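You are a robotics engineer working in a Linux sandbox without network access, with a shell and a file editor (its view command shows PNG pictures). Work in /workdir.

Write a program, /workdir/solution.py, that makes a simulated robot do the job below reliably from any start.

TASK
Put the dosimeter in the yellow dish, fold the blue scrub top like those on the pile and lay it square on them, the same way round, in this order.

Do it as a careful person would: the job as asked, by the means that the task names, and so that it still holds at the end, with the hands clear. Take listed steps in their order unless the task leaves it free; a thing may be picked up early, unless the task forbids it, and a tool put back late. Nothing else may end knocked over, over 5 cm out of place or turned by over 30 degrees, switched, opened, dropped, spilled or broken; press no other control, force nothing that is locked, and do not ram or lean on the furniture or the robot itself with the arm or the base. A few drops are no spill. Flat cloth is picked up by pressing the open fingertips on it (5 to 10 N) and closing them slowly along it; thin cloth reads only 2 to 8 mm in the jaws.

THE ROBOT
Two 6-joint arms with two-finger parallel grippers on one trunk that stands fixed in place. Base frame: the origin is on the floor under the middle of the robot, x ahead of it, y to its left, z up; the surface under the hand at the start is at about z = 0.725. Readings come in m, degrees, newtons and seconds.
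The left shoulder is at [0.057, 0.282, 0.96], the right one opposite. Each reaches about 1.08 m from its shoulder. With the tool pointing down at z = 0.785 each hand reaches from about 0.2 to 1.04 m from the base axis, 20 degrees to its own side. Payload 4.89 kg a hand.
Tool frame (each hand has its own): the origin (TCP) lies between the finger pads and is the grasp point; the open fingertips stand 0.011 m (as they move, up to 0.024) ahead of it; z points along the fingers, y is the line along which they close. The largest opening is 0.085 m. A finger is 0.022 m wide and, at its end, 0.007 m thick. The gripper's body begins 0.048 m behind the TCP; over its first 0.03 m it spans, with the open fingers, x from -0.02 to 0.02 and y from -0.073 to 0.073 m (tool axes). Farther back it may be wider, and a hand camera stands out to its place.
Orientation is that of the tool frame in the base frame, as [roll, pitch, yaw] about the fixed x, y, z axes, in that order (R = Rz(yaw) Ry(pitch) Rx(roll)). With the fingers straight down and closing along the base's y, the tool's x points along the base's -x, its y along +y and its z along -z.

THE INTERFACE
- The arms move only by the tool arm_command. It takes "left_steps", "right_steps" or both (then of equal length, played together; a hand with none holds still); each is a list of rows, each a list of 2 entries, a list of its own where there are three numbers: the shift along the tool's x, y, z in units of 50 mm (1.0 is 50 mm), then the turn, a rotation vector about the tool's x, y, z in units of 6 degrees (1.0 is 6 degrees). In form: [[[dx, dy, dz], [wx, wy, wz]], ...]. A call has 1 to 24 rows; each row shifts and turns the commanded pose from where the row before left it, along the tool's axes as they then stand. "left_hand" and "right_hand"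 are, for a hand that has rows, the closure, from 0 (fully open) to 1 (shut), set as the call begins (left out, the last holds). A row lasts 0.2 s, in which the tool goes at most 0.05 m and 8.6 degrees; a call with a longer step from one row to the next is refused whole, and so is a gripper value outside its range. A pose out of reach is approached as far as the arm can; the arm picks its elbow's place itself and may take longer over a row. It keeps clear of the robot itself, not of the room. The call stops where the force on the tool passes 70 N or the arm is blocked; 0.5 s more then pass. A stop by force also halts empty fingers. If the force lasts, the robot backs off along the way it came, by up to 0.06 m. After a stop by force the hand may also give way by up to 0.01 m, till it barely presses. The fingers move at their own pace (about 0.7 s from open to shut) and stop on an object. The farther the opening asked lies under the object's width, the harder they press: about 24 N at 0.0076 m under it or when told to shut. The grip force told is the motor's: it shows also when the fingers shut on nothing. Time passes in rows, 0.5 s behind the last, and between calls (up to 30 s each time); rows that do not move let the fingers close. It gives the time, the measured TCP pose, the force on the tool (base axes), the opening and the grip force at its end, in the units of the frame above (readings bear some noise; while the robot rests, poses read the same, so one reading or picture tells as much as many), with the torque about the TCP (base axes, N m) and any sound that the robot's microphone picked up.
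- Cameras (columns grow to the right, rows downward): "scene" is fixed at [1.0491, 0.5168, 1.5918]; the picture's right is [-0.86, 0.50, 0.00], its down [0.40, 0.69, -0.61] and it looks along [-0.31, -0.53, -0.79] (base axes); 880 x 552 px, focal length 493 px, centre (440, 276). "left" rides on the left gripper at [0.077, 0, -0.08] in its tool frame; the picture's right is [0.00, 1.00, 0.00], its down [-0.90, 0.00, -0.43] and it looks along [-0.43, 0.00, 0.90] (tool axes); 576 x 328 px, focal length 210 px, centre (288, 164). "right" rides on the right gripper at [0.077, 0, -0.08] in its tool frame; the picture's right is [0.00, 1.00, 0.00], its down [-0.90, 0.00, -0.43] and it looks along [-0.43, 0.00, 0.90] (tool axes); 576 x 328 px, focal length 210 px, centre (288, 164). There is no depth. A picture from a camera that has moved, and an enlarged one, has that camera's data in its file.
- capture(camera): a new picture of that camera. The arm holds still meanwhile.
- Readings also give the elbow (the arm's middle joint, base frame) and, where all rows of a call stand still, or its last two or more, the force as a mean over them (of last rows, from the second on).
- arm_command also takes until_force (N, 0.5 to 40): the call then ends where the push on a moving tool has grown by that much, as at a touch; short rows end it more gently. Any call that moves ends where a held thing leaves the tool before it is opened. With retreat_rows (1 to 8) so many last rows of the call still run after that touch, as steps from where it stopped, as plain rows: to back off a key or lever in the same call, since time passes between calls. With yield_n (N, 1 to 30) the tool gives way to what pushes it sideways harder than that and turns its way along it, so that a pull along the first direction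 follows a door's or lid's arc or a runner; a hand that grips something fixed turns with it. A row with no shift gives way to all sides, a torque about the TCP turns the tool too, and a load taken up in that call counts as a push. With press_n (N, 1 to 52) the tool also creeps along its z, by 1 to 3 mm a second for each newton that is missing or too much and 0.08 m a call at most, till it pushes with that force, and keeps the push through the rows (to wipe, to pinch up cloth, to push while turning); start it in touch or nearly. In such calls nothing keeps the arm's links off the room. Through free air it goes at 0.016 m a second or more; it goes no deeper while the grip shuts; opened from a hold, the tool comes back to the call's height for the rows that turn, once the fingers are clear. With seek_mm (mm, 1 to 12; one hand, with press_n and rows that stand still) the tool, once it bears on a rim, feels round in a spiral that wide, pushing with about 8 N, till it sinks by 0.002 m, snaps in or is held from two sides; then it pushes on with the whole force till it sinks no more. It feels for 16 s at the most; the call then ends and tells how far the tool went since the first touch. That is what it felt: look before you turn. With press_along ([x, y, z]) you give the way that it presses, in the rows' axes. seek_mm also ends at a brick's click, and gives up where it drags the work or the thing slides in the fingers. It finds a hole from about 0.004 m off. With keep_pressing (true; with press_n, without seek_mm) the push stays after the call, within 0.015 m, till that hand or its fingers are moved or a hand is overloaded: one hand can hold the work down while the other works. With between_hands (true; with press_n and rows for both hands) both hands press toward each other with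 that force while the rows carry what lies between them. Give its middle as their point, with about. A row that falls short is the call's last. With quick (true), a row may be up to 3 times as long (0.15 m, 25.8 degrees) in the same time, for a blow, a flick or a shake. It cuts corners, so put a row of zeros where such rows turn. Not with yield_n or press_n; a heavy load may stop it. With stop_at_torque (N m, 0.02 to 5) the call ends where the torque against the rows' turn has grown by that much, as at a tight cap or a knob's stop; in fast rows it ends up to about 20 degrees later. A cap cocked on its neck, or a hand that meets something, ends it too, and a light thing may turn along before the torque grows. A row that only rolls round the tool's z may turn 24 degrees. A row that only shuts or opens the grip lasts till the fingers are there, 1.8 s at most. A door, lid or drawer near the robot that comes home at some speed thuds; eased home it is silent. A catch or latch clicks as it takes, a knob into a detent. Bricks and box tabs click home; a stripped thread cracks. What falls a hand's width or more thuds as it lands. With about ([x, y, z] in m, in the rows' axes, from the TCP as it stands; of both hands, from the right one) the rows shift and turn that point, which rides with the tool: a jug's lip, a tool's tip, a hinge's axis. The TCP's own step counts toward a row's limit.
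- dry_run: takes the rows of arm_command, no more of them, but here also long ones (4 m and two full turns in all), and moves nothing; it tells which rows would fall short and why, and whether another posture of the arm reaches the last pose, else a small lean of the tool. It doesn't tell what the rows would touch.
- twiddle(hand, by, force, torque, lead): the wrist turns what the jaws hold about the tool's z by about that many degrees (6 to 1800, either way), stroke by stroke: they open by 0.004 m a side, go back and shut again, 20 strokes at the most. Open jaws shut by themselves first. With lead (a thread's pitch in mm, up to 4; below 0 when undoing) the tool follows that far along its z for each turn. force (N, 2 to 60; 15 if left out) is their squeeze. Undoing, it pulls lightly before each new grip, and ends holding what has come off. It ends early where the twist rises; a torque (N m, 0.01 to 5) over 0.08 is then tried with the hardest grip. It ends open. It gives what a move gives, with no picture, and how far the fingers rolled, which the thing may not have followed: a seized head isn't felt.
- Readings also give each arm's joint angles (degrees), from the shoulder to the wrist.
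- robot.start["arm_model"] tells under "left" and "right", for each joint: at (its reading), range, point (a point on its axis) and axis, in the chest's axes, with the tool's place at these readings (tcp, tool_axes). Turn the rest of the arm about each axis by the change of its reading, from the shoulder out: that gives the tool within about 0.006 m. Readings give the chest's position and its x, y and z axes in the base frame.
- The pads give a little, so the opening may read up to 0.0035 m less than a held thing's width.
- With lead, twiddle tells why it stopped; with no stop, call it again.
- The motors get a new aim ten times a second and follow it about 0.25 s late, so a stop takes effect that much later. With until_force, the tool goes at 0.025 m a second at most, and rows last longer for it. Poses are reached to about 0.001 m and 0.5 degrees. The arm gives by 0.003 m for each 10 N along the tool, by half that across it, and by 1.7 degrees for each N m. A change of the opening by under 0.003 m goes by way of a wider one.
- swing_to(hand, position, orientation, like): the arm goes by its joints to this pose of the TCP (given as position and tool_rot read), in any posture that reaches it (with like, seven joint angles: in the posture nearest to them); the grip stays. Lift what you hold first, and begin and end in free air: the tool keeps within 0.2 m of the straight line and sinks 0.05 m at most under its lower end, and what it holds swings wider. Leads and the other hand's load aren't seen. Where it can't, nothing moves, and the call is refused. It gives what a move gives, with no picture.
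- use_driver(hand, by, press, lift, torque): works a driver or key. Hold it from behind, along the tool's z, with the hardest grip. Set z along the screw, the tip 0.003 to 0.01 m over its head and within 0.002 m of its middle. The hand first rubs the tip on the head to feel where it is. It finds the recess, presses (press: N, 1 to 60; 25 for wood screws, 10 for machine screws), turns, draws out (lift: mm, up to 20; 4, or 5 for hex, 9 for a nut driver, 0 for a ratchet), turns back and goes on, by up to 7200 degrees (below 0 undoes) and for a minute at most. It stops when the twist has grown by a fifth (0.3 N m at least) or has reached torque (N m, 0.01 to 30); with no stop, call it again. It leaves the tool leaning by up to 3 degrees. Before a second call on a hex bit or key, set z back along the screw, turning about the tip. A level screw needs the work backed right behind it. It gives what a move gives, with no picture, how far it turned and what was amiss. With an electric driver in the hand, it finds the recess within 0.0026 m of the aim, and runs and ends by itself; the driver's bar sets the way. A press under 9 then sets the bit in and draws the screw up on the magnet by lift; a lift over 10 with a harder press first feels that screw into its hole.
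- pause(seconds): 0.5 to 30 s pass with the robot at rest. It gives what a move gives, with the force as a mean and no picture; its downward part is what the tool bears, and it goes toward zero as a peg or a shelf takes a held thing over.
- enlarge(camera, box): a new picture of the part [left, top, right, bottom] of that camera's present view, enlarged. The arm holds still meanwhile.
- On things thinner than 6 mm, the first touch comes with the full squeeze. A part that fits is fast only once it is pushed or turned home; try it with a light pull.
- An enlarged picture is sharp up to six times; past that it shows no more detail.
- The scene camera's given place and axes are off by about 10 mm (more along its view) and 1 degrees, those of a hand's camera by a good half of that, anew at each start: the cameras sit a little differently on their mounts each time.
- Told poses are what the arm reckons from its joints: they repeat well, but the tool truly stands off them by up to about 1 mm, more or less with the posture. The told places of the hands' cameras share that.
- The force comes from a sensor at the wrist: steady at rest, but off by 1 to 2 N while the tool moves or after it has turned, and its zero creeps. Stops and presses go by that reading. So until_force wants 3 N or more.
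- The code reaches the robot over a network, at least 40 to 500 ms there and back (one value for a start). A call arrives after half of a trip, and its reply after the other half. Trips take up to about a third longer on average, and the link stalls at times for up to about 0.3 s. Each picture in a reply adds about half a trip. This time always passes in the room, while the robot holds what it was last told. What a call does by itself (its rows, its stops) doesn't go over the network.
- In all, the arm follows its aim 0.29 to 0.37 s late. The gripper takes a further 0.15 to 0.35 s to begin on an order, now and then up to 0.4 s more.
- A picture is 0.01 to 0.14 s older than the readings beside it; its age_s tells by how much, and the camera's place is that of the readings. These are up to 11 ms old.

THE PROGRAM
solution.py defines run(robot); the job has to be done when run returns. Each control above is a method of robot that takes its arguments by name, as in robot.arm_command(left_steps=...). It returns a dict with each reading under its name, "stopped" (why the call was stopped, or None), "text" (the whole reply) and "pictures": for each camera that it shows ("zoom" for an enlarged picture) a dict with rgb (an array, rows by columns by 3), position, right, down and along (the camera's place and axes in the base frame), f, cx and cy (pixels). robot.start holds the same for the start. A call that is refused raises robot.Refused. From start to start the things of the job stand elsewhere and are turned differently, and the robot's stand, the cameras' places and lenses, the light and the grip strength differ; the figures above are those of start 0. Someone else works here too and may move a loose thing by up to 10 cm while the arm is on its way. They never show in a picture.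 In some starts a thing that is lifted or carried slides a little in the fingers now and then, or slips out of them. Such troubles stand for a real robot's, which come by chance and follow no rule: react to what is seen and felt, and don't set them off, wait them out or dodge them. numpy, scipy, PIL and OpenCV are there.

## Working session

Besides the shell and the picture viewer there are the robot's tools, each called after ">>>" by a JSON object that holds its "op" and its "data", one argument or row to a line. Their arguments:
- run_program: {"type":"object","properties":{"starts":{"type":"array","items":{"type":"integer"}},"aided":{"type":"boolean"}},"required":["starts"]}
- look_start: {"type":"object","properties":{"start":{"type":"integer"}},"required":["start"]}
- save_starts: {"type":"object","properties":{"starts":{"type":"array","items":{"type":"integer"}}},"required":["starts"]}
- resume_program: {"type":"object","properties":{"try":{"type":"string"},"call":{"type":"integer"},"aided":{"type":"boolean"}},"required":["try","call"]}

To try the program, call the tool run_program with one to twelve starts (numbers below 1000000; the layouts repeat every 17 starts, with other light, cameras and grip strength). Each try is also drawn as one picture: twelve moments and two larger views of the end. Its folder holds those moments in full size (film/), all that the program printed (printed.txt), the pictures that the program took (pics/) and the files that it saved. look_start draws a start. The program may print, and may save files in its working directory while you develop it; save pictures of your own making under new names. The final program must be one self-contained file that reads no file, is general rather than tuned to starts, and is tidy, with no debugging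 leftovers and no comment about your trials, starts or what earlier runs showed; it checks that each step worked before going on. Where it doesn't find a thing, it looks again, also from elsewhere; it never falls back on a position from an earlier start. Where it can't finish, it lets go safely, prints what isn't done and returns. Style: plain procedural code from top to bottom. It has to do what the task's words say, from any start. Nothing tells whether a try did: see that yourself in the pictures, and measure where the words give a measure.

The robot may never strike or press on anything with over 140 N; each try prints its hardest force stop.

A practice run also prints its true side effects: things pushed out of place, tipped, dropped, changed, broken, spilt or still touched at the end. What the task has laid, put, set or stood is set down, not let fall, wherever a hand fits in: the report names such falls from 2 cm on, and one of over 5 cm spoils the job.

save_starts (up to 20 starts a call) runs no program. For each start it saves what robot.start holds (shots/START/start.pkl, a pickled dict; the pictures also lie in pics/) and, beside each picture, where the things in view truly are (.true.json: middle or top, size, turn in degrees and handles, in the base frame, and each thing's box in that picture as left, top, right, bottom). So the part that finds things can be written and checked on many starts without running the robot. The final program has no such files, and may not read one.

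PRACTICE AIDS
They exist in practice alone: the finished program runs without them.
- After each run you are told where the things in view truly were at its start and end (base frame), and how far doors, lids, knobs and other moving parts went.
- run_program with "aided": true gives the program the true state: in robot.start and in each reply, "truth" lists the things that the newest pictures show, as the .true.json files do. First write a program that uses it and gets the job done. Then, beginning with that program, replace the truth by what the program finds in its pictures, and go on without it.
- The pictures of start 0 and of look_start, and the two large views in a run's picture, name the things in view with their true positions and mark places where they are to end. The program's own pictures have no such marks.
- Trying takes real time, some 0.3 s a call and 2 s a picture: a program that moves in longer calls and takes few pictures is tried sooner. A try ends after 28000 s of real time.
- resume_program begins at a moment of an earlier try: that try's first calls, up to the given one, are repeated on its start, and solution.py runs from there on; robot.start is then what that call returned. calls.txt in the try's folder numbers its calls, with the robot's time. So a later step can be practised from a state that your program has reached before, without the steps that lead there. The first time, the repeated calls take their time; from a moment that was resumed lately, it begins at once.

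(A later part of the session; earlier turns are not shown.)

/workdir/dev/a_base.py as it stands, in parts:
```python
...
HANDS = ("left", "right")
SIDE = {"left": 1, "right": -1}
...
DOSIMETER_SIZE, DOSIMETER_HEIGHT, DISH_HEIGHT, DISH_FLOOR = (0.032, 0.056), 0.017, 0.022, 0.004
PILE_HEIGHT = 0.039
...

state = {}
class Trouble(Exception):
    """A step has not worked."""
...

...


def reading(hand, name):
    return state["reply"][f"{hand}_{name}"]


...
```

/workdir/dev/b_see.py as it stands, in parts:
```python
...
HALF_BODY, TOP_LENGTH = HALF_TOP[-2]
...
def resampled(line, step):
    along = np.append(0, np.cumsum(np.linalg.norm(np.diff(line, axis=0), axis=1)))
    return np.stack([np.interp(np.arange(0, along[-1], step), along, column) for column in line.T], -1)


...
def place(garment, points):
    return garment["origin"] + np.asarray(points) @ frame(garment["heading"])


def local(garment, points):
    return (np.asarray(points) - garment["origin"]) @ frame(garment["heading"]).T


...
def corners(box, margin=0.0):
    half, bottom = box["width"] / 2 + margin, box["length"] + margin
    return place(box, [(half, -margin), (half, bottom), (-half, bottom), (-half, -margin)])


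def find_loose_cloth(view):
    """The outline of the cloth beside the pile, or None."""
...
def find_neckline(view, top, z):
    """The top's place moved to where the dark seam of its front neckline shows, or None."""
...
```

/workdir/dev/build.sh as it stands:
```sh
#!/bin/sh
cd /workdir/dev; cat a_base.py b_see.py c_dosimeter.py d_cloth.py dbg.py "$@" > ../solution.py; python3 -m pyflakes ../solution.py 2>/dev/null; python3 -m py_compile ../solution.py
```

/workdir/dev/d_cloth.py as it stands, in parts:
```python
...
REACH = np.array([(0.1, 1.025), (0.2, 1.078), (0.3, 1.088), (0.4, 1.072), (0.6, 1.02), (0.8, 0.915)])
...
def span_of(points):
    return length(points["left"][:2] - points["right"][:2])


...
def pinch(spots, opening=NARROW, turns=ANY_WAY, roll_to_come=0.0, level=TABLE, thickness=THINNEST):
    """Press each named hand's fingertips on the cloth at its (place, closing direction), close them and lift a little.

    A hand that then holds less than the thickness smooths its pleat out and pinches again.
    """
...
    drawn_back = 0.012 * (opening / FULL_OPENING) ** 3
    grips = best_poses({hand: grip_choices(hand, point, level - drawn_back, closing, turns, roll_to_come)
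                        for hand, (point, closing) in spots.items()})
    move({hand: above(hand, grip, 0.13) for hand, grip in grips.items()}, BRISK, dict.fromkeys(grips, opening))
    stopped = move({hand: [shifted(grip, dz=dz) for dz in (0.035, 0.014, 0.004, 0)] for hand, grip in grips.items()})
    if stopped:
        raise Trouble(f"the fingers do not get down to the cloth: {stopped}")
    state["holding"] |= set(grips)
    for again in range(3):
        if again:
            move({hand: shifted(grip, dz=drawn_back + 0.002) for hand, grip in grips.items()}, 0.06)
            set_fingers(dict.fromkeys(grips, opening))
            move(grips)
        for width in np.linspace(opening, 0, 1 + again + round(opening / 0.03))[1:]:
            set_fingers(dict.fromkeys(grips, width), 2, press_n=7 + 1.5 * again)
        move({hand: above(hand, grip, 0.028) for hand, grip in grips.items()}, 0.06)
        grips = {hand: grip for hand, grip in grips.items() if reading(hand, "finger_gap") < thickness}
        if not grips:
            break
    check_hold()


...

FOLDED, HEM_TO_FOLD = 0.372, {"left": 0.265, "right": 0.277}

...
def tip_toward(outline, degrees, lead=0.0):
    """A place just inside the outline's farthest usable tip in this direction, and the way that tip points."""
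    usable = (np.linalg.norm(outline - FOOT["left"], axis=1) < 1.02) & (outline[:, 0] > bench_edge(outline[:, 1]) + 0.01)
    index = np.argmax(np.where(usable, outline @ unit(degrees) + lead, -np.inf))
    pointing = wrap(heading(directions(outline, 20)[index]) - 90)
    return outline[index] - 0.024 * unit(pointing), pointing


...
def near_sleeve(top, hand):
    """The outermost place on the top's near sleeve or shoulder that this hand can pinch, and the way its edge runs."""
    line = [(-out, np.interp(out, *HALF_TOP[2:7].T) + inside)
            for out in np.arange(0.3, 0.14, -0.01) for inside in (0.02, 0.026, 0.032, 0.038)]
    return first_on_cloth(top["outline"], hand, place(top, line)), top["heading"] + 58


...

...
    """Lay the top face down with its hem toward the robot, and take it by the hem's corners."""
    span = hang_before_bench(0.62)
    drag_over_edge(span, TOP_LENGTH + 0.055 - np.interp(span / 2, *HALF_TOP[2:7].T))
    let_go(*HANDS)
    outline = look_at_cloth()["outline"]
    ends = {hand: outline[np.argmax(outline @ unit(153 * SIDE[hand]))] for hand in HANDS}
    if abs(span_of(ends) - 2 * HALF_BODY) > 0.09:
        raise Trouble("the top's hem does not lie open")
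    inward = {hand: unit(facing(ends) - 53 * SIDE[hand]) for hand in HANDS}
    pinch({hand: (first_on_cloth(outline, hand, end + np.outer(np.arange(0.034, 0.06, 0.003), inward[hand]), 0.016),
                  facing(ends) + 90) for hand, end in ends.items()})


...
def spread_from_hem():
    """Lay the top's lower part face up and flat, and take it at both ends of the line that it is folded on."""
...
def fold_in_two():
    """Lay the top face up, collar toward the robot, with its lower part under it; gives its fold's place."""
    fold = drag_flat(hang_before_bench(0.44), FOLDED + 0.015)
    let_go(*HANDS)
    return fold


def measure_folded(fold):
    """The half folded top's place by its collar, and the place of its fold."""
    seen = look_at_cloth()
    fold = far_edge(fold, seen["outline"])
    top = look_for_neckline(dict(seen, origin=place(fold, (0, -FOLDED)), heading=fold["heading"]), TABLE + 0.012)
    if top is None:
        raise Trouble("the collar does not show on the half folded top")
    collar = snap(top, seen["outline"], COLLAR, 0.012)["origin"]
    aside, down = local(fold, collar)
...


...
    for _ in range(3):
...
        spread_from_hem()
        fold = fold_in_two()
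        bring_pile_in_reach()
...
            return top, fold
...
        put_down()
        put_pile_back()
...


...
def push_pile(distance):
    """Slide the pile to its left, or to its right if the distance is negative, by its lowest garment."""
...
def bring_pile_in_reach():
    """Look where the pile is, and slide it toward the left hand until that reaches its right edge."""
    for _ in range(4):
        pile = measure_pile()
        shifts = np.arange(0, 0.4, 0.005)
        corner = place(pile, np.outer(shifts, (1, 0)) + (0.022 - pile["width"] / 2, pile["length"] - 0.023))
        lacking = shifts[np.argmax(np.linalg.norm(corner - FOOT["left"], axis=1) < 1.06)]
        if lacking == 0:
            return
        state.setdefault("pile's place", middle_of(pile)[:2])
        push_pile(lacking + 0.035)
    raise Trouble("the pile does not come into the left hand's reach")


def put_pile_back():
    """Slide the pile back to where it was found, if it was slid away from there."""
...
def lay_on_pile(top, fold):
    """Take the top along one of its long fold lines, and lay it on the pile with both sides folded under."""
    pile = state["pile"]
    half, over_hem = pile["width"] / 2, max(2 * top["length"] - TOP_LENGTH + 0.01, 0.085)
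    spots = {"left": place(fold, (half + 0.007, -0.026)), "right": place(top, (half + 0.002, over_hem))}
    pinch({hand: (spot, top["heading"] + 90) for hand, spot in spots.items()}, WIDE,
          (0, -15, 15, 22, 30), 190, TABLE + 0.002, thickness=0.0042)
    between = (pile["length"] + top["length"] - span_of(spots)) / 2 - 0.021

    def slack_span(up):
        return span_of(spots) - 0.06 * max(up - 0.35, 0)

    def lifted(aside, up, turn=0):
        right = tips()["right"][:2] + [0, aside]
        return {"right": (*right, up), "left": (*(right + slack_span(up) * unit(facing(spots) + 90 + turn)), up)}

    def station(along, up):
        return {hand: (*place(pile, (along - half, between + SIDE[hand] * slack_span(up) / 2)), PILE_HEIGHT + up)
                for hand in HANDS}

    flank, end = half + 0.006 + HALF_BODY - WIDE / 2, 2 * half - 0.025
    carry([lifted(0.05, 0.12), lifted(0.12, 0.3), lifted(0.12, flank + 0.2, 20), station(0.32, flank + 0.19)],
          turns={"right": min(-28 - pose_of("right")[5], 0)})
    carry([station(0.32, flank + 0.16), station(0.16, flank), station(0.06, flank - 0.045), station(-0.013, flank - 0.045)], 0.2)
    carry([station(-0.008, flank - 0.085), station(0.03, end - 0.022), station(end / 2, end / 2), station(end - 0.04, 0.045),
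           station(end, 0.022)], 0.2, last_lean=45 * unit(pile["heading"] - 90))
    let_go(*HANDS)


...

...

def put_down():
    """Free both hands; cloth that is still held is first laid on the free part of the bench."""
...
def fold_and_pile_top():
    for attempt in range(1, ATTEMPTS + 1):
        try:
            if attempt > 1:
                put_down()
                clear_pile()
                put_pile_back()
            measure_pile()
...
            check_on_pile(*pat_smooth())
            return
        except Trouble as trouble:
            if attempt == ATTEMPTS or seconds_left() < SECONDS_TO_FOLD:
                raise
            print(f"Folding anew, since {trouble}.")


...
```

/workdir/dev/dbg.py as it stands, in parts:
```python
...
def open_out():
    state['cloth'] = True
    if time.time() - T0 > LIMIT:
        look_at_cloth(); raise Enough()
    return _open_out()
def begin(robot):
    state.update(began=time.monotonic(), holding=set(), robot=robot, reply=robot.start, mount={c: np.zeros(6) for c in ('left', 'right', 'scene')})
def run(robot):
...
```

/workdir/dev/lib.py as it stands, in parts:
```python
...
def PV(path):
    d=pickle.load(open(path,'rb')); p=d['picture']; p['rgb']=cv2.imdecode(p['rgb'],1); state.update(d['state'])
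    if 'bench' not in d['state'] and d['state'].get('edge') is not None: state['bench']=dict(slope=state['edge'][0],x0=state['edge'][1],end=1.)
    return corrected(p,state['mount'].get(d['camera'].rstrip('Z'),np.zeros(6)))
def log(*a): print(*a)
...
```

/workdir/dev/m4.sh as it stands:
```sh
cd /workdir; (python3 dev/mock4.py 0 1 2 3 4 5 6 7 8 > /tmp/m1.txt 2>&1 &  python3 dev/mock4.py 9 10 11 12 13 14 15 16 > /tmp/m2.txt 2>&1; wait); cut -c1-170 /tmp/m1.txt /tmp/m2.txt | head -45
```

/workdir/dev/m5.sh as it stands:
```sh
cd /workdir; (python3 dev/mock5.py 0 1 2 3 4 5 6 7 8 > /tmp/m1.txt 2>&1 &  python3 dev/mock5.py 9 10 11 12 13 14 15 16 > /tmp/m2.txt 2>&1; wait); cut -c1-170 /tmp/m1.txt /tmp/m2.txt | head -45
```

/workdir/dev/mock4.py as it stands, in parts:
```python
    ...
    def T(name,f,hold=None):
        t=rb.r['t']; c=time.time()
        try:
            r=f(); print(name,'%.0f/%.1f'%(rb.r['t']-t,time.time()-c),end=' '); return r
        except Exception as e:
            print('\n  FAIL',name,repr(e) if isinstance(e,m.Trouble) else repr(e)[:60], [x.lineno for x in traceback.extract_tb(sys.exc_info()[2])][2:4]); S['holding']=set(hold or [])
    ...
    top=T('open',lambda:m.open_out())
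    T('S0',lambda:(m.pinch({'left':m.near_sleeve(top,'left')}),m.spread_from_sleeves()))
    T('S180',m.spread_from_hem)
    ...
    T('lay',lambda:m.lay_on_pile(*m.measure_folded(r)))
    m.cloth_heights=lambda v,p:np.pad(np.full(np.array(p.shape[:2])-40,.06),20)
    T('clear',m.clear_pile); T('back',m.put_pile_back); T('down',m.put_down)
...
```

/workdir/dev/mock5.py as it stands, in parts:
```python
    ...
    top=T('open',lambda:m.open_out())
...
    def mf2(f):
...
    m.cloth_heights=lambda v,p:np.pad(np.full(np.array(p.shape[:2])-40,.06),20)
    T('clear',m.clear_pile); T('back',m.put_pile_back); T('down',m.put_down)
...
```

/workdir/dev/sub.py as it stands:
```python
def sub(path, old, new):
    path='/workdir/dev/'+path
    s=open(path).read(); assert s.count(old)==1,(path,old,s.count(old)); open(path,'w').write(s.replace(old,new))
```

View /workdir/pics/s.png

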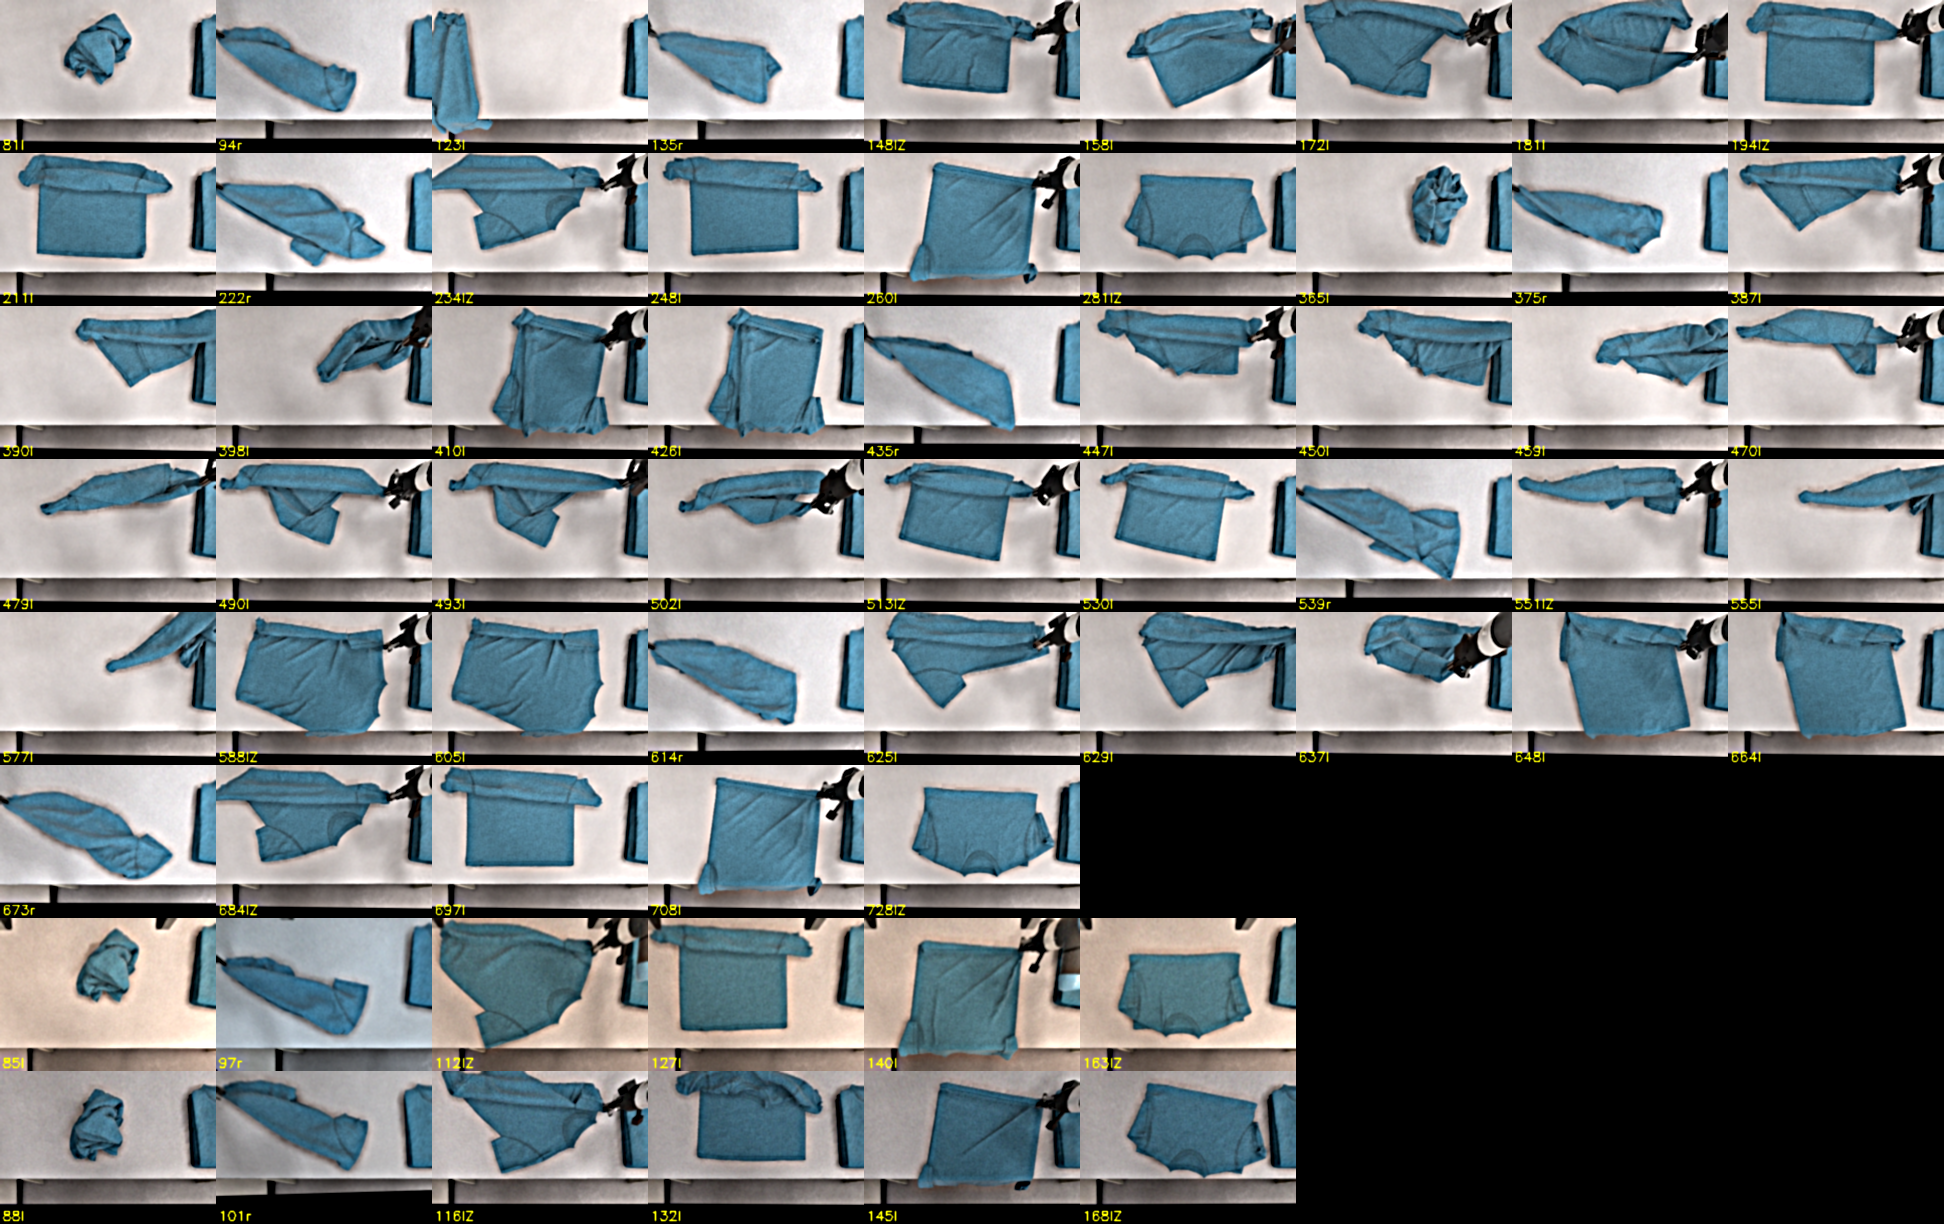

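```bash
cd /workdir/dev; cat a_base.py b_see.py c_dosimeter.py d_cloth.py | cmp - final1.txt && python3 - <<'E'
from sub import sub
F='d_cloth.py'
sub(F,'''def spread_from_sleeves(top):
    """Lay the top face down with its hem toward the robot, and take it by the hem's corners."""
    pinch({"left": near_sleeve(top, "left")})
''','''def spread_from_sleeves():
    """Lay the top face down with its hem toward the robot, and take it by the hem's corners."""
''')
sub(F,'''    if abs(aside) > 0.035 or abs(down + FOLDED) > 0.021 or abs(fold["width"] - 2 * HALF_BODY - 0.02) > 0.06:
        raise Trouble("the top is not folded straight")
    return {"origin": collar, "heading": fold["heading"], "length": -down}, fold
''','''    straight = abs(aside) < 0.03 and abs(down + FOLDED) < 0.021 and abs(fold["width"] - 2 * HALF_BODY - 0.02) < 0.06
    return dict(top, origin=collar, length=-down, straight=straight), fold


def fold_straight(top):
    """Spread the opened top and fold it in two; a crooked fold is taken up by the sleeves and made again."""
    sleeves = {"left": near_sleeve(top, "left")}
    for _ in range(3):
        pinch(sleeves)
        spread_from_sleeves()
        spread_from_hem()
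        fold = fold_in_two()
        bring_pile_in_reach()
        top, fold = measure_folded(fold)
        if top["straight"]:
            return top, fold
        print("The fold is crooked.")
        put_down()
        put_pile_back()
        sleeves = {hand: (tip_toward(top["outline"], top["heading"] - 85 * SIDE[hand])[0], top["heading"]) for hand in HANDS}
    raise Trouble("the top does not fold straight")
''')
sub(F,'''            spread_from_sleeves(open_out())
            spread_from_hem()
            fold = fold_in_two()
            bring_pile_in_reach()
            lay_on_pile(*measure_folded(fold))
''','''            lay_on_pile(*fold_straight(open_out()))
''')
sub(F,'axis=1) < REACH[:, 1].max())]','axis=1) < 1.06)]')
sub(F,'push_pile(lacking + 0.06)','push_pile(lacking + 0.035)')
sub(F,'place(top, (half + 0.005, over_hem))','place(top, (half + 0.002, over_hem))')
sub(F,'- span_of(spots)) / 2 - 0.014','- span_of(spots)) / 2 - 0.021')
sub(F,'''        downs = {hand: between - 0.03 * along + SIDE[hand] * slack_span(up) / 2 for hand in HANDS}
        return {hand: (*place(pile, (along - half, down)), PILE_HEIGHT + up) for hand, down in downs.items()}
''','''        return {hand: (*place(pile, (along - half, between + SIDE[hand] * slack_span(up) / 2)), PILE_HEIGHT + up)
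                for hand in HANDS}
''')
sub(F,'{"left": 0.267, "right": 0.279}','{"left": 0.265, "right": 0.277}')
sub(F,'ATTEMPTS = 18\nLAST_BEGINNING = 18000  # seconds after which the folding is not begun anew','ATTEMPTS, SECONDS_TO_FOLD = 24, 2500')
sub(F,'time.monotonic() - state["began"] > LAST_BEGINNING','seconds_left() < SECONDS_TO_FOLD')
sub(F,'''    drawn_back = 0.012''','''    if seconds_left() < 0:
        raise Trouble("the time is up")
    drawn_back = 0.012''')
sub('a_base.py','PILE_HEIGHT = 0.039\n','PILE_HEIGHT = 0.039\nSECONDS_ALLOWED = 25000\n')
sub('a_base.py','''def reading(hand, name):''','''def seconds_left():
    return state["began"] + SECONDS_ALLOWED - time.monotonic()


def reading(hand, name):''')
sub('dbg.py','state.update(holding=set(), robot','state.update(began=time.monotonic(), holding=set(), robot')
sub('mock4.py',"lambda:m.spread_from_sleeves(top))","lambda:(m.pinch({'left':m.near_sleeve(top,'left')}),m.spread_from_sleeves()))")
s=open('mock4.py').read(); i=s.index("    T('S0'"); j=s.index("    m.cloth_heights")
open('mock5.py','w').write(s[:i]+'''    queue[:]=queue[-3:]
    half=queue[-1]
    def clipped():
        f={'origin':last['origin'],'heading':last['heading']}; P=m.local(f,half()); P[:,0]=np.clip(P[:,0],-.3,.3); return m.resampled(m.place(f,P),.002)
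    queue[-1]=clipped; queue+=list(queue); m.look_for_neckline=lambda t,z:t; m.find_pile=lambda v:None
    mf=m.measure_folded; oks=[False,True]
    def mf2(f):
        t,f=mf(f); return dict(t,straight=oks.pop(0)),f
    m.measure_folded=mf2
    T('twice',lambda:m.lay_on_pile(*m.fold_straight(top)))
'''+s[j:])
E
cd ..; sh dev/build.sh; sed 's/mock4/mock5/g' dev/m4.sh > dev/m5.sh; sh dev/m5.sh | paste - - | cut -c1-190
```

```text
== layout 0 xe 0.61 ps -0.06 open 89/3.2 [0.41 168][0.39 176]The fold is crooked.	[0.41 168][0.39 176]twice 231/6.7 clear 28/0.6 back 0/0.0 down 7/0.0 
== layout 1 xe 0.61 ps -0.06 open 89/4.0 [0.41 168][0.39 175]The fold is crooked.	[0.41 168][0.39 175]twice 232/7.9 clear 28/0.4 back 0/0.0 down 7/0.0 
== layout 2 xe 0.56 ps 0.05 open 91/3.6 [0.40 168][0.39 173]The fold is crooked.	[0.40 168][0.39 173]twice 231/6.2 clear 28/0.6 back 0/0.0 down 7/0.0 
== layout 3 xe 0.56 ps -0.06 open 89/3.5 [0.43 178][0.39 180]The fold is crooked.	[0.43 178][0.39 180]twice 232/4.7 clear 28/0.5 back 0/0.0 down 7/0.0 
== layout 4 xe 0.56 ps 0.05 open 91/2.8 [0.40 168][0.39 173]The fold is crooked.	[0.40 168][0.39 173]twice 230/5.0 clear 28/0.6 back 0/0.0 down 7/0.0 
== layout 5 xe 0.61 ps -0.05 open 89/2.6 [0.41 168][0.39 174]The fold is crooked.	[0.41 168][0.39 174]twice 230/5.3 clear 28/0.5 back 0/0.0 down 7/0.0 
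== layout 6 xe 0.61 ps -0.06 open 89/2.5 [0.41 168][0.39 176]The fold is crooked.	[0.41 168][0.39 176]twice 232/5.3 clear 28/0.4 back 0/0.0 down 7/0.0 
== layout 7 xe 0.56 ps -0.22 open 87/2.3 [0.43 178][0.39 180]The fold is crooked.	[0.43 178][0.39 180]twice 280/5.2 clear 28/0.3 back 16/0.0 down 5/0.0 
== layout 8 xe 0.56 ps 0.00 open 90/2.5 [0.43 169][0.39 180]The fold is crooked.	[0.43 169][0.39 180]twice 231/4.8 clear 28/0.4 back 0/0.0 down 7/0.0 
== layout 9 xe 0.56 ps -0.13 open 88/2.7 [0.43 178][0.39 180]The fold is crooked.	[0.43 178][0.39 180]twice 273/6.1 clear 28/0.4 back 15/0.0 down 6/0.0 
== layout 10 xe 0.61 ps -0.00 open 91/4.6 [0.38 168][0.38 168]The fold is crooked.	[0.38 168][0.38 168]twice 232/7.4 clear 28/0.6 back 0/0.0 down 7/0.0 
== layout 11 xe 0.66 ps -0.03 open 90/3.7 [0.35 168][0.35 168]The fold is crooked.	[0.35 168][0.35 168]twice 233/8.9 clear 28/1.1 back 0/0.0 down 7/0.0 
== layout 12 xe 0.56 ps 0.06 open 91/2.7 [0.40 168][0.39 171]The fold is crooked.	[0.40 168][0.39 171]twice 230/4.7 clear 28/0.5 back 0/0.0 down 7/0.0 
== layout 13 xe 0.56 ps -0.22 open 87/1.9 [0.43 178][0.39 180]The fold is crooked.	[0.43 178][0.39 180]twice 282/5.4 clear 28/0.4 back 17/0.0 down 5/0.0 
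== layout 14 xe 0.61 ps 0.02 open 91/3.8 [0.37 168][0.37 168]The fold is crooked.	[0.37 168][0.37 168]twice 234/7.5 clear 28/0.5 back 0/0.0 down 7/0.0 
== layout 15 xe 0.56 ps 0.06 open 91/2.5 [0.40 168][0.39 172]The fold is crooked.	[0.40 168][0.39 172]twice 231/5.0 clear 28/0.4 back 0/0.0 down 7/0.0 
== layout 16 xe 0.56 ps 0.07 open 91/2.5 [0.39 168][0.39 169]The fold is crooked.	[0.39 168][0.39 169]twice 233/5.3 clear 28/0.5 back 0/0.0 down 7/0.0 
```

```bash
cd /workdir; cat > dev/sl.py <<'E'
"""sleeve tips on half folded tops against the true hem corners"""
exec(open('/workdir/dev/lib.py').read())
import re
from numpy import array
R=[]
for d in sys.argv[1:]:
    txt=open(d+'/log.txt').read()
    for m in re.finditer(r">> find_neckline[^\n]* 0\.737\n[^\n]*'origin': (array\(.*?\)), 'heading': (-?[\d.]+)",txt):
        n=re.findall(r'pic(\d+) left\b',txt[:m.start()])[-1]
        v=PV(d+'/v%03d_left.pkl'%int(n)); top={'origin':eval(m[1]),'heading':float(m[2])}; o=find_loose_cloth(v)
        hem=np.sort(local(top,array(state['truth']['blue scrub top']['own_corners'])[:2,:2])[:,0])
        p=[local(top,tip_toward(o,top['heading']-85*SIDE[h])[0])[0] for h in HANDS]; R.append([hem[0]-p[0],p[1]-hem[1]])
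print((np.sort(array(R),0).T*100).round(1))
E
python3 dev/sl.py runs/0{19,20}_start*
```

```text
[[ 0.5  1.1  2.9  3.1  3.6  3.6  3.7  3.8  4.1  4.1  4.2  4.3  4.3  4.4
   4.6  4.8  4.9  5.   5.2  5.2  5.3  5.5  6.3  6.4  7.   7.5]
 [-0.5 -0.1  1.2  1.3  1.3  1.8  1.9  2.   2.   2.1  2.2  2.7  2.8  2.9
   3.   3.1  3.1  3.1  3.2  4.2  4.5  4.5  4.6  4.7  5.4  5.8]]
```

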